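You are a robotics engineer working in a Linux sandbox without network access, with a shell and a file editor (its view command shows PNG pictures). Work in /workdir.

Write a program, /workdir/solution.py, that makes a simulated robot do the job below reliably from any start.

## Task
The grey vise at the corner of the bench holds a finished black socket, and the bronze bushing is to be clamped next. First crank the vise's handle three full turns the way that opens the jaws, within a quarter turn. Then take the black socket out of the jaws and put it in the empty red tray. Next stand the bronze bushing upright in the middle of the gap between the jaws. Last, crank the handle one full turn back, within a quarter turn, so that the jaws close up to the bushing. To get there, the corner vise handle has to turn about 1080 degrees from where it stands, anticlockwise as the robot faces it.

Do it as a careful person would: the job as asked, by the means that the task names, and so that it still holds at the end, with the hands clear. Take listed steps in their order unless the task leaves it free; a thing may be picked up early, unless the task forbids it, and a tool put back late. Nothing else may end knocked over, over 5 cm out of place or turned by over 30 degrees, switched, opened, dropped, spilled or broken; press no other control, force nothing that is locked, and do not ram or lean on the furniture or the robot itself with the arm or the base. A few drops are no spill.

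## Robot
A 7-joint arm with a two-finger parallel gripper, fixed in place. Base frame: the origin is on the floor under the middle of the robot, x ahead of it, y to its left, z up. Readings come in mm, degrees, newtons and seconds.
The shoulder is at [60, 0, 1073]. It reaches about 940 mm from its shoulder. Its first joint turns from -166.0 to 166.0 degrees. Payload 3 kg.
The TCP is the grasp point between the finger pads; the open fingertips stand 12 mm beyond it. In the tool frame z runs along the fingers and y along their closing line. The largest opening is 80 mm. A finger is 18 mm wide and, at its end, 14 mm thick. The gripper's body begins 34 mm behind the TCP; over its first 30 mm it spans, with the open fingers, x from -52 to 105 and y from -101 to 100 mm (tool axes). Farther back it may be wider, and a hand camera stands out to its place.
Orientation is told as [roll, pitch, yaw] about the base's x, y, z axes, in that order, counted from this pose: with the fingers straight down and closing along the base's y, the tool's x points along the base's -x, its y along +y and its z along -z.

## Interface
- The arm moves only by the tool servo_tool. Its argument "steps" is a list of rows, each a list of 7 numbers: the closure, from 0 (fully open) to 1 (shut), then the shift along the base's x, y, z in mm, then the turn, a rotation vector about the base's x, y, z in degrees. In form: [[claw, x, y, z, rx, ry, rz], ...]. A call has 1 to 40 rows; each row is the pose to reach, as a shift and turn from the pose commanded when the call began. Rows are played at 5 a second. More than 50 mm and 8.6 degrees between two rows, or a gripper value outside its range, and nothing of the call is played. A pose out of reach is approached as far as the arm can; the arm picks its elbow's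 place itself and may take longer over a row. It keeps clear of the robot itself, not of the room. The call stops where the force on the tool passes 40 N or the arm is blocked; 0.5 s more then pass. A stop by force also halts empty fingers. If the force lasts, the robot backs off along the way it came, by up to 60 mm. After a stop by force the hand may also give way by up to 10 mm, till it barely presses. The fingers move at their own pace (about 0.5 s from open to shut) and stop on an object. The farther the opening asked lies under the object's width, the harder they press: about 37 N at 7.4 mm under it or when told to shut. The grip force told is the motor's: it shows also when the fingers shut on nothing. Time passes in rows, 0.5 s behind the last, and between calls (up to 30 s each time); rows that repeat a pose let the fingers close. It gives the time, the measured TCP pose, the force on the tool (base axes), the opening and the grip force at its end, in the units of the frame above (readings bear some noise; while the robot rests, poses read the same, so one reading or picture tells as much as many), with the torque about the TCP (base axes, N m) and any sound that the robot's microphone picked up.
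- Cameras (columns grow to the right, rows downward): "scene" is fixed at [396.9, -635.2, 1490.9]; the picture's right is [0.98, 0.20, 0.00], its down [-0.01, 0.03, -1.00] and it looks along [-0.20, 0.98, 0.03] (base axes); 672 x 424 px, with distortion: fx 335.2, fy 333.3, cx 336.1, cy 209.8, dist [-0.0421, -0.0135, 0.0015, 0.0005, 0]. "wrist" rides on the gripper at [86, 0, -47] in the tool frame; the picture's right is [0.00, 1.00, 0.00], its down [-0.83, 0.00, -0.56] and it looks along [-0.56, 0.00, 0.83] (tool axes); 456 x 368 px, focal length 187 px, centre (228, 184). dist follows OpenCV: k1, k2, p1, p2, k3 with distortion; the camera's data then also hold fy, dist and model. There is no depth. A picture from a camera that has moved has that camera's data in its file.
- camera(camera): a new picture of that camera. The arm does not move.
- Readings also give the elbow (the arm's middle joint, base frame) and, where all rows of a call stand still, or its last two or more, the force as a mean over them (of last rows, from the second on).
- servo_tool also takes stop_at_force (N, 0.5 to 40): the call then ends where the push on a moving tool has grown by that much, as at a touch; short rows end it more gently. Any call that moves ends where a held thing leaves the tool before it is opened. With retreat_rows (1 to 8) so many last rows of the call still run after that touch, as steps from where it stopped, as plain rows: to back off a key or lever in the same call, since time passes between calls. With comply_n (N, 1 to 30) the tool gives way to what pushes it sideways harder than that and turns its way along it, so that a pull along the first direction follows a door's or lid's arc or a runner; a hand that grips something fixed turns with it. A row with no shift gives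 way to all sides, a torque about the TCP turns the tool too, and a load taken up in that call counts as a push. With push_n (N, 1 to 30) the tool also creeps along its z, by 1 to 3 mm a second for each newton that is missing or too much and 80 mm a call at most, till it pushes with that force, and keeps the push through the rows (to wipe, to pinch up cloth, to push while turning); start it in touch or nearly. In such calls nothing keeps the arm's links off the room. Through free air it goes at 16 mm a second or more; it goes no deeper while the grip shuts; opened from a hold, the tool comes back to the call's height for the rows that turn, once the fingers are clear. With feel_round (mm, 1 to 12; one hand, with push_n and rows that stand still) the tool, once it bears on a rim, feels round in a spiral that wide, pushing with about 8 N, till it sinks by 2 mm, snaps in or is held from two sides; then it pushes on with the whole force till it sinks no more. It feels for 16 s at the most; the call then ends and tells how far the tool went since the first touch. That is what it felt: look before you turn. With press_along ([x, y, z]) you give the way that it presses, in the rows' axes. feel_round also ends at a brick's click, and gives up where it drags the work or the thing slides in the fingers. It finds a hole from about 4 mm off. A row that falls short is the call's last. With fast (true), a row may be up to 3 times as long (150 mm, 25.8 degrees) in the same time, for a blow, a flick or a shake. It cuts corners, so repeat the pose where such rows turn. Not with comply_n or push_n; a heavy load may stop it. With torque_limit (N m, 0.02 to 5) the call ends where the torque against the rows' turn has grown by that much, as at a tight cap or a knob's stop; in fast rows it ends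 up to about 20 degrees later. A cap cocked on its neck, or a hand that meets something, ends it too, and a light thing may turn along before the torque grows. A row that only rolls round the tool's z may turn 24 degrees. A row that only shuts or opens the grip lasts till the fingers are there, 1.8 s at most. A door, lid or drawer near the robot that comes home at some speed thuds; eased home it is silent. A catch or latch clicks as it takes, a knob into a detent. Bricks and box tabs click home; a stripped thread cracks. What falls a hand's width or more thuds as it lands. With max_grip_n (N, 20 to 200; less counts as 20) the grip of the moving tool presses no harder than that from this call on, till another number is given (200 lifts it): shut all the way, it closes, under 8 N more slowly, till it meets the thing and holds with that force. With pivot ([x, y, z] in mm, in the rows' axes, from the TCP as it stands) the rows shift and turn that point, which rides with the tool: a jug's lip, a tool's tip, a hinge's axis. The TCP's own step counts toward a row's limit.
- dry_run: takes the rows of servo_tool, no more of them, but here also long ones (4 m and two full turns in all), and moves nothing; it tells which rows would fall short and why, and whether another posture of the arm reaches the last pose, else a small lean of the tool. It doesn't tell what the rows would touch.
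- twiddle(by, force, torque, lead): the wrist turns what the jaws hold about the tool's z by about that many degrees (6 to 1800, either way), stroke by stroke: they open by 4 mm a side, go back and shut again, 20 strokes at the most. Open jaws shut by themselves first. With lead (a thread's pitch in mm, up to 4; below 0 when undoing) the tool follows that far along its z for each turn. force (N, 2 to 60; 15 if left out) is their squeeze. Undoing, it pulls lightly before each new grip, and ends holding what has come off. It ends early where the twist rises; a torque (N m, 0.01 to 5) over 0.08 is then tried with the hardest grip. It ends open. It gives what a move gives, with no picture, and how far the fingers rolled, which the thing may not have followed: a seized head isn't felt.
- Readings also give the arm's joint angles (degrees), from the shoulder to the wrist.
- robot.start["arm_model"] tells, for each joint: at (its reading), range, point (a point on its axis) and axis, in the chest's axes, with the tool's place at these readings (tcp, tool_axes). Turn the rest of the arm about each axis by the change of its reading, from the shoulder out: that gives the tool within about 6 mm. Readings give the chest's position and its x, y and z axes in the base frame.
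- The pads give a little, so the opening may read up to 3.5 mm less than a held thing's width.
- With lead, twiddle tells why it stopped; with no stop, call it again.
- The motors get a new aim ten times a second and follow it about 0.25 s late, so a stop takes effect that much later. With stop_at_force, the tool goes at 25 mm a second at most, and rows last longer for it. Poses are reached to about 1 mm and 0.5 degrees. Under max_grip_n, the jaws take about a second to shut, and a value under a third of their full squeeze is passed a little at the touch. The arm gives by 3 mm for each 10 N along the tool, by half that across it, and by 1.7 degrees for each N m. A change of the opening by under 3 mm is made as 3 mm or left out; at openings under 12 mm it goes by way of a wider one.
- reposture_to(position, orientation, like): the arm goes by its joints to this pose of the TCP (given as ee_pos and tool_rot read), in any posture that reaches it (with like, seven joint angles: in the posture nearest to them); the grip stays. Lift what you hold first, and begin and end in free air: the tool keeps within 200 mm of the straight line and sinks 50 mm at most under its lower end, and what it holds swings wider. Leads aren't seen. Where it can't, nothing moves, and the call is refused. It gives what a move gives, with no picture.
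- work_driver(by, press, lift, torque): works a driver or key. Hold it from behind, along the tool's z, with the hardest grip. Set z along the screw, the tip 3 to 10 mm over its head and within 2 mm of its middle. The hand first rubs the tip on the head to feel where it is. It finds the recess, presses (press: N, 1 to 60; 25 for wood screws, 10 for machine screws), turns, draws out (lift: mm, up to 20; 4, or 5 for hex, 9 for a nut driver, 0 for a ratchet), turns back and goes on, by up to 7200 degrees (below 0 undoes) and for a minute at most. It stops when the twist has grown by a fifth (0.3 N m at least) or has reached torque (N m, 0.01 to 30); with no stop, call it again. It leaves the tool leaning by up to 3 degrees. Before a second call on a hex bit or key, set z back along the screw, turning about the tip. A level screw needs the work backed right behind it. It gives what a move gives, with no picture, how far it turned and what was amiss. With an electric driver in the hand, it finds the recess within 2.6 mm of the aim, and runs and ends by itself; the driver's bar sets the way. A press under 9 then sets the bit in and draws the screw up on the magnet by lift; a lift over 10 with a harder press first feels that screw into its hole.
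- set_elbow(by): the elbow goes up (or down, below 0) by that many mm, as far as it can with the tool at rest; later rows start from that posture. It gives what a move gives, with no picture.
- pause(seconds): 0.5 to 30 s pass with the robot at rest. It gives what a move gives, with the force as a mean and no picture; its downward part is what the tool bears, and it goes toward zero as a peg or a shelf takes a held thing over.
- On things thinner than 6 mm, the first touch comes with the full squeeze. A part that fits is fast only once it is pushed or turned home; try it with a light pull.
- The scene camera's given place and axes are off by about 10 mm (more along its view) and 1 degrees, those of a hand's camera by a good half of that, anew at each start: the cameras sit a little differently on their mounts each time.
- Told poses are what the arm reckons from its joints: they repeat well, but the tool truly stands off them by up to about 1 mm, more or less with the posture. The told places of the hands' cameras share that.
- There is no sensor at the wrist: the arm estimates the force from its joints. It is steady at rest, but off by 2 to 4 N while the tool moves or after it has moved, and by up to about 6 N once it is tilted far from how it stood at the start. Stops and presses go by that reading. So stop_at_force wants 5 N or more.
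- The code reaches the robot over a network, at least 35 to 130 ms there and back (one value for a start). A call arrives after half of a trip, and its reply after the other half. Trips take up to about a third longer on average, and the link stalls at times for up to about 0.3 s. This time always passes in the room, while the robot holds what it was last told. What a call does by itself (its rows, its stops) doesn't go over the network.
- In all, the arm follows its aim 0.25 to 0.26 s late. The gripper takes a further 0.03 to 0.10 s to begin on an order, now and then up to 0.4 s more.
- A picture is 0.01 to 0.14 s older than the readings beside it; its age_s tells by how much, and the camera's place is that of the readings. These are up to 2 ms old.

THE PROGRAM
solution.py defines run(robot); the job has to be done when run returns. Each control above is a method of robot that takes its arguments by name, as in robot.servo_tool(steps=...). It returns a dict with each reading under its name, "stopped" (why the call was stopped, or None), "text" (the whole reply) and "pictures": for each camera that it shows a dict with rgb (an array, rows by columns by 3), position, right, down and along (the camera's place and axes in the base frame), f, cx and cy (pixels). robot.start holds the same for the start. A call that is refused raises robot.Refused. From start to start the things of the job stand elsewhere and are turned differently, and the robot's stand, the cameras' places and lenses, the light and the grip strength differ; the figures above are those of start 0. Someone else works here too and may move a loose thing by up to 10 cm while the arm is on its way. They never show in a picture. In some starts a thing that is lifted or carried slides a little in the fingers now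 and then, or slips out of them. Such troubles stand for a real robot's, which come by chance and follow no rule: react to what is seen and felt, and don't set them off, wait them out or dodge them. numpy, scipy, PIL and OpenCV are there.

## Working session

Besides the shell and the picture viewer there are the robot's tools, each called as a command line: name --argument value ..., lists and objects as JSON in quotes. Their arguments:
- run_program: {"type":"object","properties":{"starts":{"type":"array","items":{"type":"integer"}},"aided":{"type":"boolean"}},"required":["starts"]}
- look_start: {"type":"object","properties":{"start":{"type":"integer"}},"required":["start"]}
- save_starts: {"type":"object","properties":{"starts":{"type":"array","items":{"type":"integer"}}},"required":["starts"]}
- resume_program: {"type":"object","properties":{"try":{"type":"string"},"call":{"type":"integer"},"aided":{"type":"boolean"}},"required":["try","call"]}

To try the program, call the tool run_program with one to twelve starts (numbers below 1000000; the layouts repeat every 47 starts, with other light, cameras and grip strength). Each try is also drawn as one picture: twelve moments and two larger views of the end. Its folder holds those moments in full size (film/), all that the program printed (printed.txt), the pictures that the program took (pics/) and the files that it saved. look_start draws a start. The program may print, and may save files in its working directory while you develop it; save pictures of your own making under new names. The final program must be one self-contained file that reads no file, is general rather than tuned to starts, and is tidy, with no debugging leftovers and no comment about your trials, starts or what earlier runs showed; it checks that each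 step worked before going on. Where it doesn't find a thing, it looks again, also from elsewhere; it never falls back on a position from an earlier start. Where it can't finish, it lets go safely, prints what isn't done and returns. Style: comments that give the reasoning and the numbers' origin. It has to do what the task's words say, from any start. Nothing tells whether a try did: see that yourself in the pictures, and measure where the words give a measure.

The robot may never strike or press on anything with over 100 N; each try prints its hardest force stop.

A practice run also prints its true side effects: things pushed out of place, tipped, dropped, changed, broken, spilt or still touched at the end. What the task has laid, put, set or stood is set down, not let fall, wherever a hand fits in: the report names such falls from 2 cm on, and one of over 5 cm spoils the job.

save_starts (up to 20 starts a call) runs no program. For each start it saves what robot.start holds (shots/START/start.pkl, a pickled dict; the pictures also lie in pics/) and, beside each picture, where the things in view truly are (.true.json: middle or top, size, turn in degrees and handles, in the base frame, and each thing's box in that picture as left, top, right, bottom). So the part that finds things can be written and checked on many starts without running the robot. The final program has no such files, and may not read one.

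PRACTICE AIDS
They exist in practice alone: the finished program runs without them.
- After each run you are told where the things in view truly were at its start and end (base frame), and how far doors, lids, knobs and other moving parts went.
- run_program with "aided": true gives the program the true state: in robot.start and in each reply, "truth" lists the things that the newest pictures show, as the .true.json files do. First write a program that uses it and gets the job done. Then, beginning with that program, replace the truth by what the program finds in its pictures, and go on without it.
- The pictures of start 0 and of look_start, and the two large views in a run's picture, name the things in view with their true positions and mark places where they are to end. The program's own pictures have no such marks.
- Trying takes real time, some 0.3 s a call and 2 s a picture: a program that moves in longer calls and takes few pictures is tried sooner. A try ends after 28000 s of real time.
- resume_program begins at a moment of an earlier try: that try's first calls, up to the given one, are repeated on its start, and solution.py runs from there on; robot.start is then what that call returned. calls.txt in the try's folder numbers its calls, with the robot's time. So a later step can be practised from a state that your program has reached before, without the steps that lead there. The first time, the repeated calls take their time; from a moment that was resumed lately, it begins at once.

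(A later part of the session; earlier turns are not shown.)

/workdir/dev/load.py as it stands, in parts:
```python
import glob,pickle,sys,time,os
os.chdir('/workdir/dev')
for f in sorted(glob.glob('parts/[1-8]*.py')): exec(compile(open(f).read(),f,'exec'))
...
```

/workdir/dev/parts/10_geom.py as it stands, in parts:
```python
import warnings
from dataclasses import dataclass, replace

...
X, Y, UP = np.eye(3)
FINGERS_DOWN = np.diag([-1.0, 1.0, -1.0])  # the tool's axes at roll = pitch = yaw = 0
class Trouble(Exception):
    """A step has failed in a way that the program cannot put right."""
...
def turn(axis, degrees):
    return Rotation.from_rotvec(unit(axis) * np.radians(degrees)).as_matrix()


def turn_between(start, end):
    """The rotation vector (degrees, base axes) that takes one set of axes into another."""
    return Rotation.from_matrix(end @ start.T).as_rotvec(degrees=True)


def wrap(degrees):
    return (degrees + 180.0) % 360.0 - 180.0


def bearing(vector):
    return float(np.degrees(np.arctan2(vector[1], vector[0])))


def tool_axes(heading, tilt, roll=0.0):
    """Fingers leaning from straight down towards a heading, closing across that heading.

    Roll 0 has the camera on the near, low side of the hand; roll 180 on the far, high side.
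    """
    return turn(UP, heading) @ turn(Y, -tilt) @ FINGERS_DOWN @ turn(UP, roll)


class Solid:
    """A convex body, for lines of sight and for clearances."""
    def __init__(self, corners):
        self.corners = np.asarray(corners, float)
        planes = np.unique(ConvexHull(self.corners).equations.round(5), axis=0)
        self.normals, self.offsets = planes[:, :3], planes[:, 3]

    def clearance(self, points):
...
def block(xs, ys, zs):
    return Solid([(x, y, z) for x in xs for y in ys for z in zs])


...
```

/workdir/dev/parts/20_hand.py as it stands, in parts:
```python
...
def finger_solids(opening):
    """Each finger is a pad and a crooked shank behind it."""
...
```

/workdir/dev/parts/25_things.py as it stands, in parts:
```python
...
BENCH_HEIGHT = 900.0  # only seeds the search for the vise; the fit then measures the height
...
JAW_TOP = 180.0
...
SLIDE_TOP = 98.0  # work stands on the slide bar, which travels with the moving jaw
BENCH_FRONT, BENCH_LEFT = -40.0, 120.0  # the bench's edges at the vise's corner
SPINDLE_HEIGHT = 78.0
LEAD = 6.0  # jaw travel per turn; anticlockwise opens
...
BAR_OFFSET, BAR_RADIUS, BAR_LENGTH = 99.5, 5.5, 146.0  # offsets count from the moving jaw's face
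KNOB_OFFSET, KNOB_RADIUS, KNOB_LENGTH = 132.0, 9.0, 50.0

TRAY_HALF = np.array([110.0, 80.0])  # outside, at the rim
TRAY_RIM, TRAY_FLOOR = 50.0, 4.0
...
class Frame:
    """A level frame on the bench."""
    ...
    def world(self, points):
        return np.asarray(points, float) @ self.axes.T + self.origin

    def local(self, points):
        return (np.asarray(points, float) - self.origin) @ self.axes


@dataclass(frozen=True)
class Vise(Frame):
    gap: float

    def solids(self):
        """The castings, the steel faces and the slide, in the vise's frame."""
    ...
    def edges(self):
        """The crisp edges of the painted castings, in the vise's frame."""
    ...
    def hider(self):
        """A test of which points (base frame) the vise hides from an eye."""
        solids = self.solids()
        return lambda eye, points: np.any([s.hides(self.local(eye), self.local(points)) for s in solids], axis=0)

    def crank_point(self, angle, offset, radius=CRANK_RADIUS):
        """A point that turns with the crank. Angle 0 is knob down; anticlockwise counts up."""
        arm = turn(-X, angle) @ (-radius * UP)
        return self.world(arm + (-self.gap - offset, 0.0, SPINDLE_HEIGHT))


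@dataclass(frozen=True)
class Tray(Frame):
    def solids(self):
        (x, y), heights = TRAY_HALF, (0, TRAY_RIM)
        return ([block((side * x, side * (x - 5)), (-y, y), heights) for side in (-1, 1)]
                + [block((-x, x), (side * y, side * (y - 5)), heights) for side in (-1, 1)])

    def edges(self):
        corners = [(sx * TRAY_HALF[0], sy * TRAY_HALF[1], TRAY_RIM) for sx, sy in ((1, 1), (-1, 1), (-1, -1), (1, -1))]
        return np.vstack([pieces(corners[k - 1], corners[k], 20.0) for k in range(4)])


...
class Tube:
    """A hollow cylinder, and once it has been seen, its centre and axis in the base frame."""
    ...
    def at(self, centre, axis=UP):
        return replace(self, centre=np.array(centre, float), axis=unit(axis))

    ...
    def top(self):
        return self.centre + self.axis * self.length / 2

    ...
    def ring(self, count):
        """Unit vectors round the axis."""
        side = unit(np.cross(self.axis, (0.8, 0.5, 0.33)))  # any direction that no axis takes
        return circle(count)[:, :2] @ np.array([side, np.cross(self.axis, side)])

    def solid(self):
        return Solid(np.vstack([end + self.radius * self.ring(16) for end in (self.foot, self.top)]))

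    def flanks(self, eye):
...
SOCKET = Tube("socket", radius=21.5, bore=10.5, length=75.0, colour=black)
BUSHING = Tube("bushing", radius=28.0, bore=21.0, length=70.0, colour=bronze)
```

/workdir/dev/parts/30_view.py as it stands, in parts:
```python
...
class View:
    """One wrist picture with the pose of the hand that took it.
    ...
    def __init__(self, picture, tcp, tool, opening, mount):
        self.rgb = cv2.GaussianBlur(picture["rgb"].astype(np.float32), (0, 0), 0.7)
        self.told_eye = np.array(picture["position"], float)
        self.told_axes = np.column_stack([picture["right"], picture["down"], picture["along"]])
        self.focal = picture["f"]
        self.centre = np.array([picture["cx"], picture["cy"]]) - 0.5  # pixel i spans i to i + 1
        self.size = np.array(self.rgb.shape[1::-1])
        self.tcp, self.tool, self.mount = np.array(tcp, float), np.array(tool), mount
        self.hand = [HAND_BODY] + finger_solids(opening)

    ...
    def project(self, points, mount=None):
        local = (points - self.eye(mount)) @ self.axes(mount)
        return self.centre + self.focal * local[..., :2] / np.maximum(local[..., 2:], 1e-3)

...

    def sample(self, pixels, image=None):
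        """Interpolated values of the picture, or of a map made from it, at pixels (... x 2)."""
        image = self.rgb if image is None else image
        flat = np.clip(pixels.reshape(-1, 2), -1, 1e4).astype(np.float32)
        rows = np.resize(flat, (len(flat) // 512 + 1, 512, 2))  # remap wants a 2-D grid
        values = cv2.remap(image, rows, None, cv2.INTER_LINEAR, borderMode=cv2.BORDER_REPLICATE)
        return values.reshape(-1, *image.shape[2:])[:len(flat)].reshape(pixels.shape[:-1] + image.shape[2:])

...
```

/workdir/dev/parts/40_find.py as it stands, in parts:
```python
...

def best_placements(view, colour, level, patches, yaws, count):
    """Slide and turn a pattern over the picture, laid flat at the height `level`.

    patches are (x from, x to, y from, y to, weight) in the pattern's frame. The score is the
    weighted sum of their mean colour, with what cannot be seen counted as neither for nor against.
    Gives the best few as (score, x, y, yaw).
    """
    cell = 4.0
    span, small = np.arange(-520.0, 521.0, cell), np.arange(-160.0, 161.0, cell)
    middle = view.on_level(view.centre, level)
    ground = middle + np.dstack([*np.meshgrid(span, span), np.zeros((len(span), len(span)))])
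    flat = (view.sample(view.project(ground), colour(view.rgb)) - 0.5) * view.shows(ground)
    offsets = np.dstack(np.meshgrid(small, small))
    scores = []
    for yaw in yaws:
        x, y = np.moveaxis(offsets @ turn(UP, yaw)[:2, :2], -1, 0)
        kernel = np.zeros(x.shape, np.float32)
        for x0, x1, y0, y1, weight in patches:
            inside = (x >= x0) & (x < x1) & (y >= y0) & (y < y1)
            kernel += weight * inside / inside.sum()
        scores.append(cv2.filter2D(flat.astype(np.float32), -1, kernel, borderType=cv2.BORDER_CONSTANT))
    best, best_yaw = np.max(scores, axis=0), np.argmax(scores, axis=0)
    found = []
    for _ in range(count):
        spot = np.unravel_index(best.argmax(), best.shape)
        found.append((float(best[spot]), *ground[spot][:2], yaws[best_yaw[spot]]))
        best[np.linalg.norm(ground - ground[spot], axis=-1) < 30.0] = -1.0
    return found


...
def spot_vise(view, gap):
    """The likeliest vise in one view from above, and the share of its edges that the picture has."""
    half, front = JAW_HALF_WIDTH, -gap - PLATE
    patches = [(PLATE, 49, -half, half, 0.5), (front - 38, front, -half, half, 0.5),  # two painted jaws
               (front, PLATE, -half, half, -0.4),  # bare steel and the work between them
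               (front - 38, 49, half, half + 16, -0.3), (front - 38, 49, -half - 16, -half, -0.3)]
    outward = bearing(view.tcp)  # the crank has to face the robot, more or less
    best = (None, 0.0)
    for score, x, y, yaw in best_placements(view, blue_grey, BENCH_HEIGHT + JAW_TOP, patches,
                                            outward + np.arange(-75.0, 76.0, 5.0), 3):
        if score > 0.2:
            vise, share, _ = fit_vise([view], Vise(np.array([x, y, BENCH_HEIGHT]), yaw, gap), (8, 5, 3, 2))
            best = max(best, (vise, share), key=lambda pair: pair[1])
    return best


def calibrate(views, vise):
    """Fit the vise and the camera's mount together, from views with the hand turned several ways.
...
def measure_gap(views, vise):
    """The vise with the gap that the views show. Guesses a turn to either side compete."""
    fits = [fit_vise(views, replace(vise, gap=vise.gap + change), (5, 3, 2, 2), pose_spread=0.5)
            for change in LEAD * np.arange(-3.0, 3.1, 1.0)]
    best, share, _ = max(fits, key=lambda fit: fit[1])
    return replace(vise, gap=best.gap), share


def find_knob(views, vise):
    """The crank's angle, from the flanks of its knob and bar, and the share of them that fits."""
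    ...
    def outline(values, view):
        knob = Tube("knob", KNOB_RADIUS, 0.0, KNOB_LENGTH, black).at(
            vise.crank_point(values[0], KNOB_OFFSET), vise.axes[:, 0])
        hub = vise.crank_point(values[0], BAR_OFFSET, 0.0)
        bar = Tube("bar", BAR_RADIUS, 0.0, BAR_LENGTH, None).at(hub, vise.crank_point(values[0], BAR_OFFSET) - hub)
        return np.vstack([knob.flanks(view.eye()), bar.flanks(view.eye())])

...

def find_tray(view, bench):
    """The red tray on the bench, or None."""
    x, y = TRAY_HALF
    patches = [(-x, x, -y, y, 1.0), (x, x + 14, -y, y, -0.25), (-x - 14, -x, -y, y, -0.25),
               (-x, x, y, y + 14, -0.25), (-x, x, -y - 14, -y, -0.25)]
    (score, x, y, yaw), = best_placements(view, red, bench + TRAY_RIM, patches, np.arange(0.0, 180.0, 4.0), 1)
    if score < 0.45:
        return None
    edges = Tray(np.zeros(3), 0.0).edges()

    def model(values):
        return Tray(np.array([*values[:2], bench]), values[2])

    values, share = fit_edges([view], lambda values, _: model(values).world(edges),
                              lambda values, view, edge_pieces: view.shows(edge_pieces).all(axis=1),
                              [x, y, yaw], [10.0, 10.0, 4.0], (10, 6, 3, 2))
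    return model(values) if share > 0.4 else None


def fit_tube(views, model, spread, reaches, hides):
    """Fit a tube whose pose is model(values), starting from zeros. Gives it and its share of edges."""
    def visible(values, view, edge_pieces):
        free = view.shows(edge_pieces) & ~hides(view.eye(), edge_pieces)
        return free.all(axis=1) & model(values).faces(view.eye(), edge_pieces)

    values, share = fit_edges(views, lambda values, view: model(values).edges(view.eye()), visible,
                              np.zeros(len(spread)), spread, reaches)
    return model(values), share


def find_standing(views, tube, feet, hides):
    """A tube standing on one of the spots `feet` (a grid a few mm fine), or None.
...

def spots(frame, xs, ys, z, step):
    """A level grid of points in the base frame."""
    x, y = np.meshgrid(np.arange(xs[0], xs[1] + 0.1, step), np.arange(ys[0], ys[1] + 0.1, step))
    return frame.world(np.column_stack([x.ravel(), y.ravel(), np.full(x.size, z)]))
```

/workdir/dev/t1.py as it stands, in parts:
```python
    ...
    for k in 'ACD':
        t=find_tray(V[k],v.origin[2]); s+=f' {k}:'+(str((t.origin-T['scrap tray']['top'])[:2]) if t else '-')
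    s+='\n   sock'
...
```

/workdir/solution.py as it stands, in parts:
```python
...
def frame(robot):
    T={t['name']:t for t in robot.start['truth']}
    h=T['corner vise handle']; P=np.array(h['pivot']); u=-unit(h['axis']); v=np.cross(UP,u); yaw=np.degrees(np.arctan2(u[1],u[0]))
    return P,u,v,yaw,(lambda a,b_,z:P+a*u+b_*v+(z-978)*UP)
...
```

```bash
cd /workdir/dev; python3 - <<'E'
s=open('parts/10_geom.py').read()
s=s.replace('''        planes = np.unique(ConvexHull(self.corners).equations.round(5), axis=0)
        self.normals, self.offsets = planes[:, :3], planes[:, 3]
''','''        self.hull = ConvexHull(self.corners)
        planes = np.unique(self.hull.equations.round(5), axis=0)
        self.normals, self.offsets = planes[:, :3], planes[:, 3]

    def wire(self, step=4.0):
        """Points along the body's edges."""
        points = []
        for face, (corners, neighbours) in enumerate(zip(self.hull.simplices, self.hull.neighbors)):
            for k, other in enumerate(neighbours):
                if other > face and self.hull.equations[face, :3] @ self.hull.equations[other, :3] < 0.999:
                    start, end = self.corners[np.delete(corners, k)]
                    points.append(np.linspace(start, end, int(np.linalg.norm(end - start) / step) + 2))
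        return np.vstack(points)
''')
open('parts/10_geom.py','w').write(s)

s=open('parts/30_view.py').read()
s=s.replace('''    def sample(self, pixels''','''    def shadow(self, corners):
        """The outline in the picture of a convex body, in sixteenths of a pixel."""
        return cv2.convexHull((16 * np.clip(self.project(corners), -1500, 1500)).astype(np.int32))

    def evidence(self, colour, covers=()):
        """A map of how much each pixel speaks for the colour; 0 on the hand and on the covers."""
        free = np.ones(self.rgb.shape[:2], np.uint8)
        for corners in [self.tcp + part.corners @ self.tool.T for part in self.hand[1:]] + list(covers):
            if ((corners - self.eye()) @ self.axes()[:, 2] > 5.0).all():
                cv2.fillConvexPoly(free, self.shadow(corners), 0, shift=4)
        return ((colour(self.rgb) - 0.5) * cv2.erode(free, np.ones((5, 5), np.uint8))).astype(np.float32)

    def sample(self, pixels''')
s+='''
def fit_shadow(view, evidence, corners_of, starts, steps, keep=3):
    """Place a convex body so that its outline takes in as much evidence as it can.

    The best few starts climb by steps that halve. Gives the values and the mean evidence inside,
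    which is 0.5 where all of the body shows in its colour.
    """
    def gain(values):
        outline = view.shadow(corners_of(values))
        low = np.clip(outline.min(axis=(0, 1)) // 16, 0, view.size - 1)
        high = np.clip(outline.max(axis=(0, 1)) // 16 + 2, 1, view.size)
        patch = evidence[low[1]:high[1], low[0]:high[0]]
        inside = cv2.fillConvexPoly(np.zeros(patch.shape, np.uint8), (outline - 16 * low).astype(np.int32), 1, shift=4)
        return float((patch * inside).sum()), max(cv2.contourArea(outline) / 256, 1.0)

    def climb(values):
        best = gain(values)[0]
        for scale in (1.0, 0.5, 0.25, 0.125):
            for _ in range(12):
                trials = [values + sign * scale * step for step in np.diag(steps) for sign in (-1, 1)]
                gains = [gain(trial)[0] for trial in trials]
                if max(gains) <= best:
                    break
                values, best = trials[int(np.argmax(gains))], max(gains)
        return best, values

    ranked = sorted((np.array(start, float) for start in starts), key=lambda values: -gain(values)[0])
    _, values = max((climb(values) for values in ranked[:keep]), key=lambda result: result[0])
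    total, area = gain(values)
    return values, total / area

'''
open('parts/30_view.py','w').write(s)

s=open('parts/25_things.py').read()
s=s.replace('''    def solid(self):
        return Solid(np.vstack([end + self.radius * self.ring(16) for end in (self.foot, self.top)]))
''','''    def corners(self):
        return np.vstack([end + self.radius * self.ring(24) for end in (self.foot, self.top)])
''')
s=s.replace('''    def local(self, points):
        return (np.asarray(points, float) - self.origin) @ self.axes
''','''    def local(self, points):
        return (np.asarray(points, float) - self.origin) @ self.axes

    def bodies(self):
        """The corners of each of its solids, in the base frame."""
        return [self.world(solid.corners) for solid in self.solids()]
''')
s=s.replace("TRAY_HALF = np.array([110.0, 80.0])","TRAY_HALF = np.array([110.0, 80.0])")
open('parts/25_things.py','w').write(s)

s=open('parts/40_find.py').read()
a=s.index('def find_tray'); b=s.index('def fit_tube')
s=s[:a]+'''def find_tray(view, vise, covers=()):
    """The red tray on the vise's bench, or None. covers are bodies that may hide parts of it."""
    bench, (x, y) = vise.origin[2], TRAY_HALF
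    hull = block((-x, x), (-y, y), (0, TRAY_RIM)).corners
    rough = best_placements(view, red, bench + TRAY_RIM / 2, [(-x, x, -y, y, 1.0)], np.arange(0.0, 180.0, 15.0), 3)

    def model(values):
        return Tray(np.array([*values[:2], bench]), values[2])

    starts = [(x, y, yaw) for _, x, y, _ in rough for yaw in np.arange(0.0, 180.0, 15.0)]
    values, filled = fit_shadow(view, view.evidence(red, vise.bodies() + list(covers)),
                                lambda values: model(values).world(hull), starts, [16.0, 16.0, 8.0], keep=8)
    # A tray stands on the bench top; red things on the floor show beyond its edges.
    on_bench = vise.local(model(values).origin)[0] > BENCH_FRONT
    return model(values) if filled > 0.15 and on_bench else None


'''+s[b:]
s=s.replace('''def spots(frame''','''def find_held(view, expected, hides):
    """Where a tube sits in the fingers, or None. It can slide along the pads and swing between them."""
    along_pads, closing = view.tool[:, [0, 2]], view.tool[:, 1]

    def slid(values):
        swing = turn(closing, values[2])
        return expected.at(view.tcp + swing @ (expected.centre - view.tcp) + along_pads @ values[:2],
                           swing @ expected.axis)

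    starts = [(x, z, swing) for x in (-8, 0, 8) for z in (-8, 0, 8, 16) for swing in (-20, -10, 0, 10, 20)]
    values, filled = fit_shadow(view, view.evidence(expected.colour), lambda values: slid(values).corners(),
                                starts, [3.0, 3.0, 4.0])
    if filled < 0.1:
        return None

    def refined(rough):
        def model(values):
            swing = turn(closing, values[3]) @ turn(np.cross(closing, rough.axis), values[4])
            return rough.at(rough.centre + view.tool @ values[:3], swing @ rough.axis)
        return fit_tube([view], model, [3.0, 1.0, 3.0, 4.0, 1.0], (8, 5, 3, 2), hides)

    found, share = max(refined(slid(values)), refined(expected), key=lambda fit: fit[1])
    return found if share > 0.4 else None


def spots(frame''')
open('parts/40_find.py','w').write(s)
E
cat > parts/50_plan.py <<'E'

# ---------------------------------------------------------------- reach and clearance

# From the arm's model: joint 7 lies 207 mm behind the TCP, joint 6 is 88 mm to its side, and
# joint 6 gets at most 719 mm from the shoulder. The last few mm are left for the servo.
SHOULDER = np.array([60.0, 0.0, 1073.0])
WRIST_BACK, WRIST_OFFSET, STRETCH = 207.0, 88.0, 712.0
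FULL_OPENING = 80.0


def outward(point):
    """The heading from the shoulder to a point."""
    return bearing(point - SHOULDER)


def spare_reach(tcp, tool):
    to_wrist = tcp - WRIST_BACK * tool[:, 2] - SHOULDER
    along = to_wrist @ tool[:, 2]
    return STRETCH - np.hypot(along, np.linalg.norm(to_wrist - along * tool[:, 2]) - WRIST_OFFSET)


def within_reach(tcp, tool):
    """The point itself, or the nearest towards the robot at its height that the tool reaches."""
    inward = turn(UP, outward(tcp)) @ -X
    while spare_reach(tcp, tool) < 0 and (SHOULDER - tcp) @ inward > 100:
        tcp = tcp + 2.0 * inward
    return tcp


def between(start, end, step=40.0, joint_7=None):
    """Poses on the straight way from one pose to another, close enough together to be rows.

    With joint 7's reading, a long roll goes the way round that keeps it in its range, whose
    middle is at -45 degrees.
    """
    (tcp, tool), (tcp_to, tool_to) = start, end
    quaternion = Rotation.from_matrix(tool.T @ tool_to).as_quat()
    roll = wrap(2 * np.degrees(np.arctan2(quaternion[2], quaternion[3])))
    if joint_7 is not None and abs(roll) > 100:
        roll = wrap(joint_7 + roll + 45.0) - 45.0 - joint_7
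    lean = Rotation.from_matrix(turn(UP, -roll) @ tool.T @ tool_to).as_rotvec()
    count = int(max(np.linalg.norm(tcp_to - tcp) / step, np.hypot(roll, np.degrees(np.linalg.norm(lean))) / 7.5)) + 1
    return [(tcp + (tcp_to - tcp) * k / count,
             tool @ turn(UP, roll * k / count) @ Rotation.from_rotvec(lean * k / count).as_matrix())
            for k in range(1, count + 1)]


class Shape:
    """Several convex bodies, with points along their edges for measuring clearances."""

    def __init__(self, solids):
        self.solids = solids
        self.wire = np.vstack([solid.wire() for solid in solids])

    def clearance(self, points):
        """The least distance from the points to the bodies, counted up to 40 mm."""
        least = 40.0
        for solid in self.solids:
            low, high = solid.corners.min(axis=0) - least, solid.corners.max(axis=0) + least
            near = points[((points > low) & (points < high)).all(axis=1)]
            least = min(least, solid.clearance(near).min(initial=least))
        return least


def hand_shape(opening, load=None):
    """The hand in the tool frame, with the corners of what it holds."""
    return Shape([HAND_BODY, *HAND_FITTINGS, *finger_solids(opening)] + ([] if load is None else [Solid(load)]))


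def clearance(hand, pose, room):
    tcp, tool = pose
    return min(room.clearance(tcp + hand.wire @ tool.T), hand.clearance((room.wire - tcp) @ tool))


def plan_route(start, end, hand, room, wanted=12.0):
    """The lowest way from pose to pose that keeps clear: straight if it can, else up, over and down."""
    def least(waypoints):
        poses = [pose for a, b in zip([start] + waypoints, waypoints) for pose in between(a, b, 20.0)]
        return min(clearance(hand, pose, room) for pose in poses)

    wanted = min(wanted, clearance(hand, start, room) - 1, clearance(hand, end, room) - 1)
    routes = [[end]]
    for height in max(start[0][2], end[0][2]) + np.arange(0.0, 181.0, 30.0):
        routes.append([(within_reach(np.array([*tcp[:2], height]), tool), tool) for tcp, tool in (start, end)] + [end])
    for route in routes:
        if least(route) >= wanted:
            return route
    return max(routes, key=least)

E
cat > parts/60_arm.py <<'E'

# ---------------------------------------------------------------- the arm

CAMERA = np.array([86.0, 0.0, -47.0])  # in the tool frame


class Arm:
    """The robot's controls, in terms of poses (TCP, tool axes) in the base frame."""

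    def __init__(self, robot):
        self.robot, self.reading = robot, robot.start
        self.closure = 0.0
        self.mount = np.zeros(6)

    @property
    def tcp(self):
        return np.array(self.reading["ee_pos"], float)

    @property
    def tool(self):
        return Rotation.from_euler("xyz", self.reading["tool_rot"], degrees=True).as_matrix() @ FINGERS_DOWN

    @property
    def pose(self):
        return self.tcp, self.tool

    @property
    def opening(self):
        return self.reading["grip_width"]

    def play(self, poses, **options):
        """Run through the poses and say whether the hand got to the last one.

        Rows count from the measured pose, so that small errors do not add up from call to call.
        """
        poses = list(poses) + [poses[-1]]  # a repeated row lets the arm settle
        for first in range(0, len(poses), 40):
            tcp, tool = self.pose
            rows = [[float(value) for value in (self.closure, *(to - tcp), *turn_between(tool, axes))]
                    for to, axes in poses[first:first + 40]]
            self.reading = self.robot.servo_tool(steps=rows, **options)
            to, axes = poses[first:first + 40][-1]
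            TRACE(self, to, options)
            if (self.reading["stopped"] or np.linalg.norm(self.tcp - to) > 6.0
                    or np.linalg.norm(turn_between(self.tool, axes)) > 2.5):
                return False
        return True

    def move(self, tcp, tool=None, step=40.0, **options):
        end = (np.array(tcp, float), self.tool if tool is None else tool)
        return self.play(between(self.pose, end, step, self.reading["joint angles"][6]), **options)

    def set_opening(self, opening, **options):
        """Open or close the fingers where the hand stands, and give the opening they come to."""
        self.closure = 1.0 - min(opening, FULL_OPENING) / FULL_OPENING
        self.reading = self.robot.servo_tool(steps=[[self.closure] + [0.0] * 6] * 4, **options)
        return self.opening

    def reposture(self, tcp, tool, like):
        """Go to a pose by the joints, in the posture nearest to `like`."""
        with warnings.catch_warnings():  # a level tool is in gimbal lock; any of its angle triples will do
            warnings.simplefilter("ignore")
            angles = Rotation.from_matrix(tool @ FINGERS_DOWN).as_euler("xyz", degrees=True)
        try:
            self.reading = self.robot.reposture_to(position=tcp.tolist(), orientation=angles.tolist(),
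                                                   like=[float(angle) for angle in like])
        except self.robot.Refused:
            return False
        TRACE(self, tcp, 'reposture')
        return np.linalg.norm(self.tcp - tcp) < 10.0

    def look(self):
        picture = self.robot.camera(camera="wrist")["pictures"]["wrist"]
        return KEEP(View(picture, self.tcp, self.tool, self.opening, self.mount))

E
cat > parts/70_job.py <<'E'

# ---------------------------------------------------------------- the job

CLEAR_HEIGHT = 350.0  # above the bench: at this height the hand passes over all that stands on it
TOUCH = 8.0  # N; the force reading wanders by up to 4 N while the arm moves
FORK = 2 * KNOB_RADIUS + 4.0  # opening that drives the knob without clamping it
FORK_OPEN = 46.0  # opening at which the fingers swing round the knob without touching
ROLL_LOW = 45.0  # crank strokes keep the hand's roll from here to 180 more, the middle of joint 7's range
HOVER = 20.0  # a carried tube's foot clears by this much: it may slide down in the fingers


class Lost(Exception):
    """The carried thing has left the fingers."""


class Job:
    def __init__(self, robot):
        self.arm = Arm(robot)
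        self.vise = self.tray = None
        self.tubes = {}  # name: the tube where it was last seen standing or lying
        self.held = None  # the carried tube, in the tool frame
        self.knob = 0.0  # the crank's angle, counted on through whole turns

    # ---- moving about

    def room(self, without=None):
        """All that the hand has to keep clear of."""
        vise = self.vise
        bodies = vise.bodies() + (self.tray.bodies() if self.tray else [])
        bodies += [tube.corners() for name, tube in self.tubes.items() if name != without]
        bodies += [part.corners() for part in vise.crank_parts(self.knob)]
        bodies.append(vise.world(block((BENCH_FRONT, 500), (-700, BENCH_LEFT), (-20, 0)).corners))
        return Shape([Solid(corners) for corners in bodies])

    def go(self, tcp, tool=None, step=40.0, **options):
        """A straight move that has to arrive."""
        for _ in range(2):
            arrived = self.arm.move(tcp, tool, step, **options)
            self.check_hold()
            if arrived:
                return
            if self.arm.reading["stopped"]:
                break
        raise Trouble(f"the hand did not get where it was sent ({self.arm.reading['stopped'] or 'out of reach'})")

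    def travel(self, tcp, tool):
        """Go to a pose round what stands in the way; slower with something in the fingers."""
        hand = hand_shape(self.arm.opening, None if self.held is None else self.held.corners())
        for pose in plan_route(self.arm.pose, (tcp, tool), hand, self.room()):
            self.go(*pose, step=40.0 if self.held is None else 22.0)

    def look_from(self, eye, heading=0.0, tilt=35.0, roll=180.0):
        """A picture from a place in the vise's frame; by default the camera looks straight down."""
        tool = tool_axes(self.vise.yaw + heading, tilt, roll)
        tcp = within_reach(self.vise.world(eye) - tool @ CAMERA, tool)
        self.face(tool)
        self.travel(tcp, tool)
        return self.arm.look()

    def face(self, tool):
        """Bring the camera to the side of the hand that these axes have it on, well above the vise."""
        if self.arm.tool[:, 0] @ tool[:, 0] < 0:
            tcp = self.arm.tcp
            tcp[2] = max(tcp[2], self.vise.origin[2] + JAW_TOP + 90.0)
            upright = tool_axes(bearing(-np.cross(UP, self.arm.tool[:, 1])), 0.0)
            self.go(within_reach(tcp, upright))
            self.go(self.arm.tcp, tool)

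    # ---- finding the vise

    def swing_to(self, heading):
        """Carry the camera round the robot, looking down and a little outward, and take a picture."""
        start = outward(self.arm.tcp)
        for angle in np.linspace(start, heading, int(abs(heading - start) / 30) + 2)[1:]:
            tcp = turn(UP, angle) @ (600.0 * X) + (SHOULDER[0], 0.0, BENCH_HEIGHT + CLEAR_HEIGHT)
            self.go(tcp, tool_axes(angle, 50.0, 180.0))
        return self.arm.look()

    def confirm_vise(self, guess):
        """Look straight down on a likely vise, and keep it if nearly all of its edges are there."""
        tool = tool_axes(outward(guess.origin), 35.0, 180.0)
        eye = np.array([*guess.world((-35, 0, 0))[:2], BENCH_HEIGHT + CLEAR_HEIGHT + 70.0])
        self.swing_to(outward(guess.origin)) if abs(outward(guess.origin) - outward(self.arm.tcp)) > 40 else None
        self.go(within_reach(eye - tool @ CAMERA, tool), tool)
        view = self.arm.look()
        vise, share = spot_vise(view, guess.gap)
        LOG('confirm', share)
        return (vise, view) if share > 0.75 else None

    def search_vise(self):
        """Sweep the reach of the arm: the front first, from where the hand is, then the sides."""
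        here = float(np.clip(15.0 * round(outward(self.arm.tcp) / 15.0), -75.0, 75.0))
        side = 1.0 if here >= 0 else -1.0
        headings = side * np.concatenate([np.arange(abs(here), 76.0, 15.0), np.arange(abs(here) - 15.0, -136.0, -15.0),
                                          np.arange(90.0, 136.0, 15.0)])
        doubtful = []
        for heading in headings:
            guess, share = spot_vise(self.swing_to(heading), 2 * SOCKET.radius + 3.0)  # the jaws hold the socket
            LOG('sweep', heading, share)
            found = share > 0.7 and self.confirm_vise(guess)
            if found:
                return found
            if 0.3 < share <= 0.7:
                doubtful.append((share, guess))
        for _, guess in sorted(doubtful, key=lambda pair: -pair[0])[:6]:
            found = self.confirm_vise(guess)
            if found:
                return found
        raise Trouble("no vise was seen")

    def survey(self):
        """Find the vise, then fit it and the camera's mount from views all round it."""
        self.arm.set_opening(FULL_OPENING)
        start = self.arm.tcp
        self.go((*start[:2], max(start[2], BENCH_HEIGHT + CLEAR_HEIGHT)))
        self.go(self.arm.tcp, tool_axes(outward(start), 10.0, 180.0))
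        self.vise, first = self.search_vise()
        views = [first] + [self.look_from(*place) for place in (
            ((20, -190, 380),), ((-65, -30, 330),), ((-165, 60, 350), 0, 45),
            ((-225, 0, 310), 0, 5, 0), ((-285, -130, 250), 35, 10, 0), ((-285, 130, 260), -35, 10, 0))]
        self.vise, share = calibrate(views, self.vise)
        self.knob, knob_share = find_knob(views[-3:], self.vise)
        LOG('vise', self.vise, share, self.arm.mount, self.knob, knob_share)
        if share < 0.6 or knob_share < 0.4:
            raise Trouble("the vise and its crank could not be measured")

    # ---- cranking

    def change_posture(self, tool, like):
        """Flip the wrist, high above the crank, where the detour that this takes meets nothing."""
        for height, back in ((0, 0), (40, 30), (0, -40), (80, 0)):
            tcp = self.vise.world((-290.0 - back, 0.0, CLEAR_HEIGHT + height))
            self.go(tcp)
            if self.arm.reposture(tcp, tool, like):
                return
        raise Trouble("the arm found no way to change its posture")

    def read_crank(self):
        """From in front of the crank, correct its counted angle by what the camera sees."""
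        pose = self.vise.crank_point(0.0, KNOB_OFFSET + 95.0, 0.0), tool_axes(self.vise.yaw, 90.0, 180.0)
        self.go(*pose)
        views = [self.arm.look()]
        self.go(pose[0] + 60.0 * UP)
        views.append(self.arm.look())
        angle, share = find_knob(views, self.vise)
        LOG('knob', self.knob, angle, share)
        if share < 0.4:
            raise Trouble("the crank's knob was not seen")
        self.set_knob(self.knob + wrap(angle - self.knob))

    def set_knob(self, angle):
        self.vise = replace(self.vise, gap=self.vise.gap + LEAD * (angle - self.knob) / 360.0)
        self.knob = angle

    def knob_pose(self, angle, roll, back=0.0):
        """The hand round the knob at a crank angle; the spindle moves out as the jaws open."""
        offset = KNOB_OFFSET + 5.0 + back + LEAD * (angle - self.knob) / 360.0
        return self.vise.crank_point(angle, offset), tool_axes(self.vise.yaw, 90.0, roll)

    def feel_knob(self):
        """A light pinch tells whether the knob is between the fingers."""
        return abs(self.arm.set_opening(0.0, max_grip_n=20) - 2 * KNOB_RADIUS) < 4.0

    def wind(self, goal):
        """Take the knob between the fingers and walk it round to the goal. Says whether all went well.

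        The knob does not spin on its bar, so the hand turns with the crank and pushes with the flat
        of a pad, loosely, so that nothing binds. Every half turn it opens and rolls back.
        """
        arm, way = self.arm, np.sign(goal - self.knob)
        roll = ROLL_LOW + (-self.knob - ROLL_LOW) % 180.0
        arm.set_opening(FORK_OPEN)
        self.go(*self.knob_pose(self.knob, roll, 55.0))
        good = arm.move(*self.knob_pose(self.knob, roll), step=5.0, stop_at_force=15.0) and self.feel_knob()
        while good and abs(goal - self.knob) > 0.5:
            room = roll - ROLL_LOW if way > 0 else ROLL_LOW + 180.0 - roll
            if room < 0.5:
                arm.set_opening(FORK_OPEN)
                good = arm.play([self.knob_pose(self.knob, roll + way * k) for k in np.arange(18.0, 181.0, 18.0)])
                roll += way * 180.0
                continue
            stroke = min(room, abs(goal - self.knob))
            arm.set_opening(FORK)
            steps = way * np.linspace(0.0, stroke, int(stroke / 7.5) + 2)[1:]
            good = arm.play([self.knob_pose(self.knob + step, roll - step) for step in steps]) and self.feel_knob()
            _, y, z = self.vise.local(arm.tcp) - (0.0, 0.0, SPINDLE_HEIGHT)
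            reached = np.degrees(np.arctan2(-y, -z)) - self.knob
            turned = way * stroke if good else way * stroke / 2 + wrap(reached - way * stroke / 2)
            self.set_knob(self.knob + turned)
            roll -= turned
        arm.set_opening(FORK_OPEN)
        self.go(arm.tcp - 55.0 * self.vise.axes[:, 0])
        return good

    def crank_to(self, goal):
        """Turn the crank to a counted angle, and check it by the knob and by the gap of the jaws."""
        for _ in range(3):
            # A level hand needs the wrist flipped, with the elbow to the side that the vise faces away from.
            heading = outward(self.vise.world((-200, 0, 0)))
            side = 1.0 if wrap(heading - self.vise.yaw) > 0 else -1.0
            self.change_posture(tool_axes(self.vise.yaw, 90.0, 180.0),
                                (heading + 35 * side, -25, -20 * side, 145, -135 * side, 40, -20 * side))
            self.read_crank()
            for _ in range(3):
                self.wind(goal)
                self.read_crank()
                if abs(goal - self.knob) < 12.0:
                    break
            self.change_posture(tool_axes(self.vise.yaw, 35.0, 180.0), (heading, -25, 0, 130, 0, 45, -160))
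            views = [self.look_from((-self.vise.gap / 2 - 20, 0, 340)), self.look_from((20, -120, 380))]
            seen, share = measure_gap(views, self.vise)
            LOG('gap', self.vise.gap, seen.gap, share, self.knob)
            if share < 0.5:
                raise Trouble("the jaws could not be measured")
            # The knob gives the angle within a turn; the gap tells whether a whole turn was miscounted.
            self.set_knob(self.knob + 360.0 * round((seen.gap - self.vise.gap) / LEAD))
            if abs(goal - self.knob) < 30.0:
                return views
        raise Trouble(f"the crank stands {self.knob - goal:.0f} degrees from its goal")

    # ---- finding the loose things

    def in_gap(self, step=2.0):
        return spots(self.vise, (-self.vise.gap + 18, -18), (-40, 40), SLIDE_TOP, step)

    def on_bench(self, step=3.0):
        grid = spots(self.vise, (BENCH_FRONT, 330), (-520, BENCH_LEFT), 0.0, step)
        base = np.linalg.norm(self.vise.local(grid)[:, :2] - (70, 0), axis=1)
        return grid[base > 95.0]

    def locate_tray(self):
        """Look for the tray beside the vise, then farther off, and measure it from straight above."""
        for eye in ((60, -290, 420), (100, -480, 450), (250, -250, 450), (100, 150, 450)):
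            view = self.look_from(eye)
            tray = find_tray(view, self.vise)
            if tray and np.linalg.norm((tray.origin - view.eye())[:2]) > 90.0:
                tray = find_tray(self.look_from(self.vise.local(tray.origin) + 400.0 * UP), self.vise)
            if tray:
                self.tray = tray
                LOG('tray', tray)
                return view
        raise Trouble("the red tray was not seen")

    def locate(self, tube, views=()):
        """Find a tube: in the views at hand, else from one place after another over the bench."""
        self.tubes.pop(tube.name, None)
        hides = self.vise.hider()
        eyes = ((-30, 0, 350), (30, -180, 380), (60, -340, 400), (200, -160, 400), (60, 110, 380))
        for view in itertools.chain(views, (self.look_from(eye) for eye in eyes)):
            for feet in (self.in_gap(), self.on_bench()):
                found = find_standing([view], tube, feet, hides)
                if found:
                    self.tubes[tube.name] = found
                    LOG('located', found.name, found.centre, self.vise.local(found.foot))
                    return found
        raise Trouble(f"the {tube.name} was not seen")

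    # ---- picking up and setting down

    def check_hold(self):
        """Raise Lost if the carried thing is gone. The pads give by up to 3.5 mm."""
        if self.held and self.arm.opening < 2 * self.held.radius - 9.0:
            self.held = None
            raise Lost

    def carried(self):
        return self.held.at(self.arm.tcp + self.arm.tool @ self.held.centre, self.arm.tool @ self.held.axis)

    def note_held(self, tube):
        self.held = tube.at((tube.centre - self.arm.tcp) @ self.arm.tool, tube.axis @ self.arm.tool)

    def look_at_held(self):
        """Measure how the carried tube sits in the fingers now. Says whether it was seen."""
        view = self.arm.look()
        found = find_held(view, self.carried(), self.vise.hider())
        LOG('held', self.held.centre, self.held.axis, found and ((found.centre - self.arm.tcp) @ self.arm.tool, found.axis @ self.arm.tool))
        if found:
            self.note_held(found)
        return view, found is not None

    def depth_in_gap(self, tube, tilt, opening):
        """How far below a tube's top the TCP may be while the tube stands between the jaws."""
        hand, room, tool = hand_shape(opening), self.room(), tool_axes(self.vise.yaw, tilt)
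        for depth in np.arange(18.0, 7.9, -1.0):
            if clearance(hand, (tube.top - depth * UP, tool), room) >= 3.0:
                return depth
        return None

    def gap_grips(self, tube):
        """(tilt, depth) of the grips that fit between the jaws and can lift the tube clear of them."""
        for tilt in np.arange(10.0, 31.0, 2.5):
            lifted = np.array([*tube.top[:2], self.vise.origin[2] + JAW_TOP + HOVER + tube.length - 8.0])
            if spare_reach(lifted, tool_axes(self.vise.yaw, tilt)) >= 0:
                depth = self.depth_in_gap(tube, tilt, 2 * tube.radius + 20.0)
                if depth:
                    yield tilt, depth

    def open_grip(self, tube, grips):
        """The best hand pose for a tube standing in the open, out of (tilt, depth) pairs, or None.

        The hand is 200 mm wide, so beside the vise it has to come in at an angle.
        """
        hand, room, best = hand_shape(FULL_OPENING), self.room(without=tube.name), (-np.inf, None)
        for tilt, depth in grips:
            for turned in np.arange(-90.0, 91.0, 7.5):
                tcp, tool = tube.top - depth * UP, tool_axes(outward(tube.top) + turned, tilt)
                if spare_reach(tcp + 30.0 * UP, tool) >= 0:
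                    above = within_reach(tcp + (depth + 45.0) * UP, tool)
                    free = min(clearance(hand, (point, tool), room) for point in (tcp, tcp + 30.0 * UP, above))
                    merit = min(free, 18.0) + 0.5 * depth - 0.03 * abs(turned)
                    if free >= 5.0 and merit > best[0]:
                        best = merit, (tcp, tool)
        return best[1]

    def pick(self, tube, pose):
        """Grip a standing tube. Someone may have moved it, so look again on the way in."""
        arm, (tcp, tool) = self.arm, pose
        self.face(tool)
        arm.set_opening(2 * tube.radius + 24.0)
        above = within_reach(np.array([*tcp[:2], tube.top[2] + 45.0]), tool)
        self.travel(above, tool)
        around = spots(Frame(tube.foot, 0.0), (-8, 8), (-8, 8), 0.0, 2.0)
        seen = find_standing([arm.look()], tube, around, self.vise.hider())
        LOG('pick', tube.centre, seen and seen.centre)
        if seen is None or np.linalg.norm(seen.centre - tube.centre) > 6.0:
            return False
        if np.linalg.norm(seen.centre - tube.centre) > 3.0:  # less is within the error of this slanting view
            tcp, tube = tcp + seen.centre - tube.centre, seen
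        self.go(np.array([*tcp[:2], tube.top[2] + 17.0]), tool)
        if arm.move(tcp, tool, step=3.0, stop_at_force=TOUCH + 2):
            if abs(arm.set_opening(0.0, max_grip_n=200) - 2 * tube.radius) < 4.0:
                del self.tubes[tube.name]
                self.note_held(tube)
                return True
        arm.set_opening(FULL_OPENING)
        self.back_off()
        return False

    def back_off(self):
        """Straight up till the fingers are free of the work, then on as far as the arm reaches."""
        tcp, tool = self.arm.pose
        self.go(within_reach(tcp + 30.0 * UP, tool), tool, step=15.0)
        self.go(within_reach(tcp + 70.0 * UP, tool), tool)

    def pose_for(self, target, heading):
        """The hand pose that puts the carried tube where target is, the fingers leaning towards heading."""
        tool = tool_axes(heading, 20.0)
        swing, _ = Rotation.align_vectors([target.axis], [tool @ self.held.axis])
        tool = swing.as_matrix() @ tool
        return target.centre - tool @ self.held.centre, tool

    def set_down(self, pose, early):
        """Lower the carried tube on to its seat and let go there.

        A touch more than `early` mm above the seat means that something is in the way: then
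        the hand keeps hold, and the answer is False.
        """
        arm, (tcp, tool) = self.arm, pose
        if arm.move(tcp + 6.0 * UP, tool, step=5.0, stop_at_force=TOUCH + 2):
            arm.move(tcp - 12.0 * UP, tool, step=1.2, stop_at_force=TOUCH)
        self.check_hold()
        LOG('set down', arm.tcp - tcp, arm.reading['stopped'], arm.reading['force'])
        if arm.tcp[2] - tcp[2] > early or not arm.reading["stopped"]:
            return False
        tube, self.held = self.carried(), None
        arm.set_opening(2 * tube.radius + 20.0)
        self.back_off()
        arm.set_opening(FULL_OPENING)
        self.tubes[tube.name] = tube
        return True

    # ---- the socket

    def tray_seat(self, held_pose):
        """The hand pose for the place in the tray that is nearest to its middle and within reach."""
        hand, room = hand_shape(2 * SOCKET.radius + 20.0), self.room(without=SOCKET.name)
        x, y = TRAY_HALF - SOCKET.radius - 17.0  # the wall is 5 mm thick
        feet = spots(self.tray, (-x, x), (-y, y), TRAY_FLOOR, 10.0)
        for foot in sorted(feet, key=lambda foot: np.linalg.norm(foot - self.tray.origin)):
            for turned in (0.0, 25.0, -25.0, 50.0):
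                tcp, tool = held_pose(SOCKET.at(foot + SOCKET.length / 2 * UP), outward(foot) + turned)
                if spare_reach(tcp + (TRAY_RIM + HOVER) * UP, tool) >= 0 and clearance(hand, (tcp, tool), room) >= 8.0:
                    return tcp, tool
        return None

    def socket_grip(self, socket):
        """The most upright grip that also reaches the middle of the tray, else the one that reaches farthest."""
        if socket.foot[2] - self.vise.origin[2] < SLIDE_TOP / 2:
            return self.open_grip(socket, [(25.0, 16.0), (35.0, 12.0)])
        pose = None
        for tilt, depth in self.gap_grips(socket):
            pose = socket.top - depth * UP, tool_axes(self.vise.yaw, tilt)
            if spare_reach(self.tray.world((0, 0, 140)), tool_axes(outward(self.tray.origin), tilt)) > 0:
                break
        return pose

    def carry_to_tray(self):
        """Take the held socket to the tray, which is looked at again once the hand is over it."""
        self.lift()
        for _ in range(4):
            seat = self.tray_seat(self.pose_for)
            if seat is None:
                raise Trouble("the tray is out of reach")
            self.travel(within_reach(seat[0] + 110.0 * UP, seat[1]), seat[1])
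            view, _ = self.look_at_held()
            before, self.tray = self.tray, find_tray(view, self.vise, [self.carried().corners()]) or self.tray
            LOG('tray again', before, self.tray)
            if np.linalg.norm(before.origin - self.tray.origin) > 15.0:
                continue
            self.travel(seat[0] + (TRAY_RIM + HOVER) * UP, seat[1])
            if self.set_down(seat, early=25.0):
                return
            self.back_off()
        raise Trouble("the socket could not be set down in the tray")

    def lift(self):
        """Straight up: out of the jaws, or off the bench."""
        foot = self.carried().foot[2] - self.vise.origin[2]
        rise = JAW_TOP + HOVER - foot if foot > SLIDE_TOP / 2 else 30.0
        self.go(self.arm.tcp + rise * UP, step=12.0)

    def socket_in_tray(self):
        view = self.locate_tray()
        x, y = TRAY_HALF - SOCKET.radius
        found = find_standing([view], SOCKET, spots(self.tray, (-x, x), (-y, y), TRAY_FLOOR, 2.0), self.vise.hider())
        LOG('in tray', found and self.tray.local(found.foot))
        if found:
            self.tubes[SOCKET.name] = found
        return view if found else None

    def unload_socket(self, views):
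        for _ in range(5):
            view = self.socket_in_tray()
            if view:
                return
            self.locate(BUSHING, views[::-1])
            socket = self.locate(SOCKET, views)
            pose, views = self.socket_grip(socket), []
            if pose is None:
                raise Trouble("there is no way to grip the socket")
            try:
                if self.pick(socket, pose):
                    self.carry_to_tray()
            except Lost:
                print("The socket slipped out of the fingers; looking for it.")
                self.arm.set_opening(FULL_OPENING)
                self.back_off()
        raise Trouble("the socket is not in the tray")

    # ---- the bushing

    def bushing_seat(self):
        return BUSHING.at(self.vise.world((-self.vise.gap / 2, 0.0, SLIDE_TOP + BUSHING.length / 2)))

    def carry_to_jaws(self):
        """Hang the held bushing over the gap, measure how it sits in the fingers, and lower it in."""
        seat, rise = self.bushing_seat(), (JAW_TOP - SLIDE_TOP + HOVER) * UP
        self.lift()
        self.look_at_held()
        for _ in range(4):
            tcp, tool = self.pose_for(seat, self.vise.yaw)
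            self.travel(within_reach(tcp + rise, tool), tool)
            self.look_at_held()
            tcp, tool = self.pose_for(seat, self.vise.yaw)
            self.go(tcp + rise - 10.0 * UP, tool)
            if self.set_down((tcp, tool), early=6.0):
                return
            self.lift()
        raise Trouble("the bushing does not go into the gap")

    def load_bushing(self):
        for _ in range(5):
            seat = self.bushing_seat()
            last = self.tubes.get(BUSHING.name, seat)
            bushing = self.locate(BUSHING, [self.look_from((*self.vise.local(last.centre)[:2], 340))])
            x, y, z = (bushing.centre - seat.centre) @ self.vise.axes
            if abs(x) < 3.0 and abs(y) < 5.0 and abs(z) < 5.0:
                return
            if abs(z) < 5.0:
                pose = next(((bushing.top - depth * UP, tool_axes(self.vise.yaw, tilt))
                             for tilt, depth in self.gap_grips(bushing)), None)
            else:
                pose = self.open_grip(bushing, list(self.gap_grips(seat)))
            if pose is None:
                raise Trouble("there is no way to grip the bushing")
            try:
                if self.pick(bushing, pose):
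                    self.carry_to_jaws()
            except Lost:
                print("The bushing slipped out of the fingers; looking for it.")
                self.arm.set_opening(FULL_OPENING)
                self.back_off()
        raise Trouble("the bushing does not stand in the gap")


def run(robot):
    job = Job(robot)
    try:
        job.survey()
        start = job.knob
        views = job.crank_to(start + 3 * 360.0)
        job.unload_socket(views)
        job.load_bushing()
        views = job.crank_to(start + 2 * 360.0)
        job.locate(BUSHING, views)
        print("Done.")
    except Trouble as trouble:
        print("Not done:", trouble)
    finally:
        FINISH()
E
python3 - <<'E'
import os; os.chdir('/workdir/dev')
s=open('parts/10_geom.py').read().replace("import warnings\n","import itertools\nimport warnings\n"); open('parts/10_geom.py','w').write(s)
s=open('parts/25_things.py').read()
s=s.replace('''        return self.world(arm + (-self.gap - offset, 0.0, SPINDLE_HEIGHT))
''','''        return self.world(arm + (-self.gap - offset, 0.0, SPINDLE_HEIGHT))

    def crank_parts(self, angle):
        """The knob, the bar and the spindle's head, in the base frame."""
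        cross, spindle = self.crank_point(angle, BAR_OFFSET, 0.0), self.axes[:, 0]
        return [Tube("knob", KNOB_RADIUS, 0.0, KNOB_LENGTH, black).at(self.crank_point(angle, KNOB_OFFSET), spindle),
                Tube("bar", BAR_RADIUS, 0.0, BAR_LENGTH, None).at(cross, self.crank_point(angle, BAR_OFFSET) - cross),
                Tube("head", 13.0, 0.0, 40.0, None).at(cross + 9.0 * spindle, spindle)]
''')
open('parts/25_things.py','w').write(s)
s=open('parts/40_find.py').read()
a=s.index('        knob = Tube("knob"'); b=s.index('        return np.vstack([knob.flanks')
s=s[:a]+"        knob, bar, _ = vise.crank_parts(values[0])\n"+s[b:]
s=s.replace('''    outward = bearing(view.tcp)  # the crank has to face the robot, more or less
''','''    yaws = outward(view.tcp) + np.arange(-75.0, 76.0, 5.0)  # the crank has to face the robot, more or less
''').replace('''patches,
                                            outward + np.arange(-75.0, 76.0, 5.0), 3):''','patches, yaws, 3):')
open('parts/40_find.py','w').write(s)
E
cat > parts/85_debug.py <<'E'

import pickle as _pk
np.set_printoptions(suppress=True, precision=2, linewidth=200)
_L = []; _V = []
def LOG(*a): _L.append(' '.join(str(x) for x in a))
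def TRACE(arm, to, options):
    r = arm.reading
    extra = [l for l in r['text'].split('\n') if ':' not in l[:16] and not l.startswith('joints allow') or 'sound' in l or 'reach' in l]
    _L.append(f"    t{r['t']} p{r['ee_pos']} e{np.linalg.norm(arm.tcp-to):.1f} F{r['force']} w{r['grip_width']} g{r['grip_force']} q{np.round(r['joint angles']).astype(int).tolist()} {options or ''} {r['stopped'] or ''} {extra or ''}")
def KEEP(view):
    _V.append(dict(rgb=np.round(view.rgb).astype(np.uint8), position=view.told_eye, axes=view.told_axes, tcp=view.tcp, tool=view.tool, mount=view.mount, opening=view.opening)); _L.append(f'    view {len(_V)-1}')
    return view
def FINISH():
    open('log.txt', 'w').write('\n'.join(_L) + '\n'); _pk.dump(_V, open('views.pkl', 'wb'))
E
sed -i 's/        self.hand = \[HAND_BODY\] + finger_solids(opening)/        self.opening = opening\n        self.hand = [HAND_BODY] + finger_solids(opening)/' parts/30_view.py
cat > build.sh <<'E'
cd /workdir/dev; cat parts/[1-8]*.py > ../solution.py; python3 -m py_compile ../solution.py && wc -l ../solution.py
E
sh build.sh
sed -i "s/t=find_tray(V\[k\],v.origin\[2\])/t=find_tray(V[k],v)/" t1.py; python3 t1.py | grep knob
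```

```text
1368 ../solution.py
   knob 0.1 0.60 1.7s tray A:[-1.2  3.5] C:[-1.6 -0.5] D:[ 1.5 -1.5]
   knob -0.4 0.69 1.6s tray A:[-1.7  1.2] C:[ 1.1 -0.9] D:[-1.2  1.6]
   knob 0.1 0.81 1.7s tray A:[-2.3 -3.5] C:[-0.1  0.1] D:[ 1.5 -0.8]
   knob 0.5 0.81 1.5s tray A:[-2.  -3.1] C:[-0.7 -1.6] D:[ 0.3 -2.4]
   knob -0.1 0.78 1.4s tray A:[ 0.1 -0.7] C:[ 0.7 -1.7] D:[1.8 1.7]
   knob 0.4 0.74 1.4s tray A:[ 2.  -0.4] C:[1.2 1. ] D:[0.4 2.3]
   knob -0.3 0.78 1.5s tray A:[-0.1  0.7] C:[ 0.1 -0.2] D:[1.8 2.6]
   knob -0.1 0.80 1.5s tray A:[-2.8 -0.2] C:[-2.1  0.1] D:[2.3 0.4]
   knob -0.2 0.77 1.5s tray A:[ 0.3 -1.6] C:[ 0.2 -1.5] D:[ 0.8 -1.3]
   knob -0.0 0.81 1.4s tray A:[-2.1  1.5] C:[-0.8  0.8] D:[ 2.4 -0.1]
```

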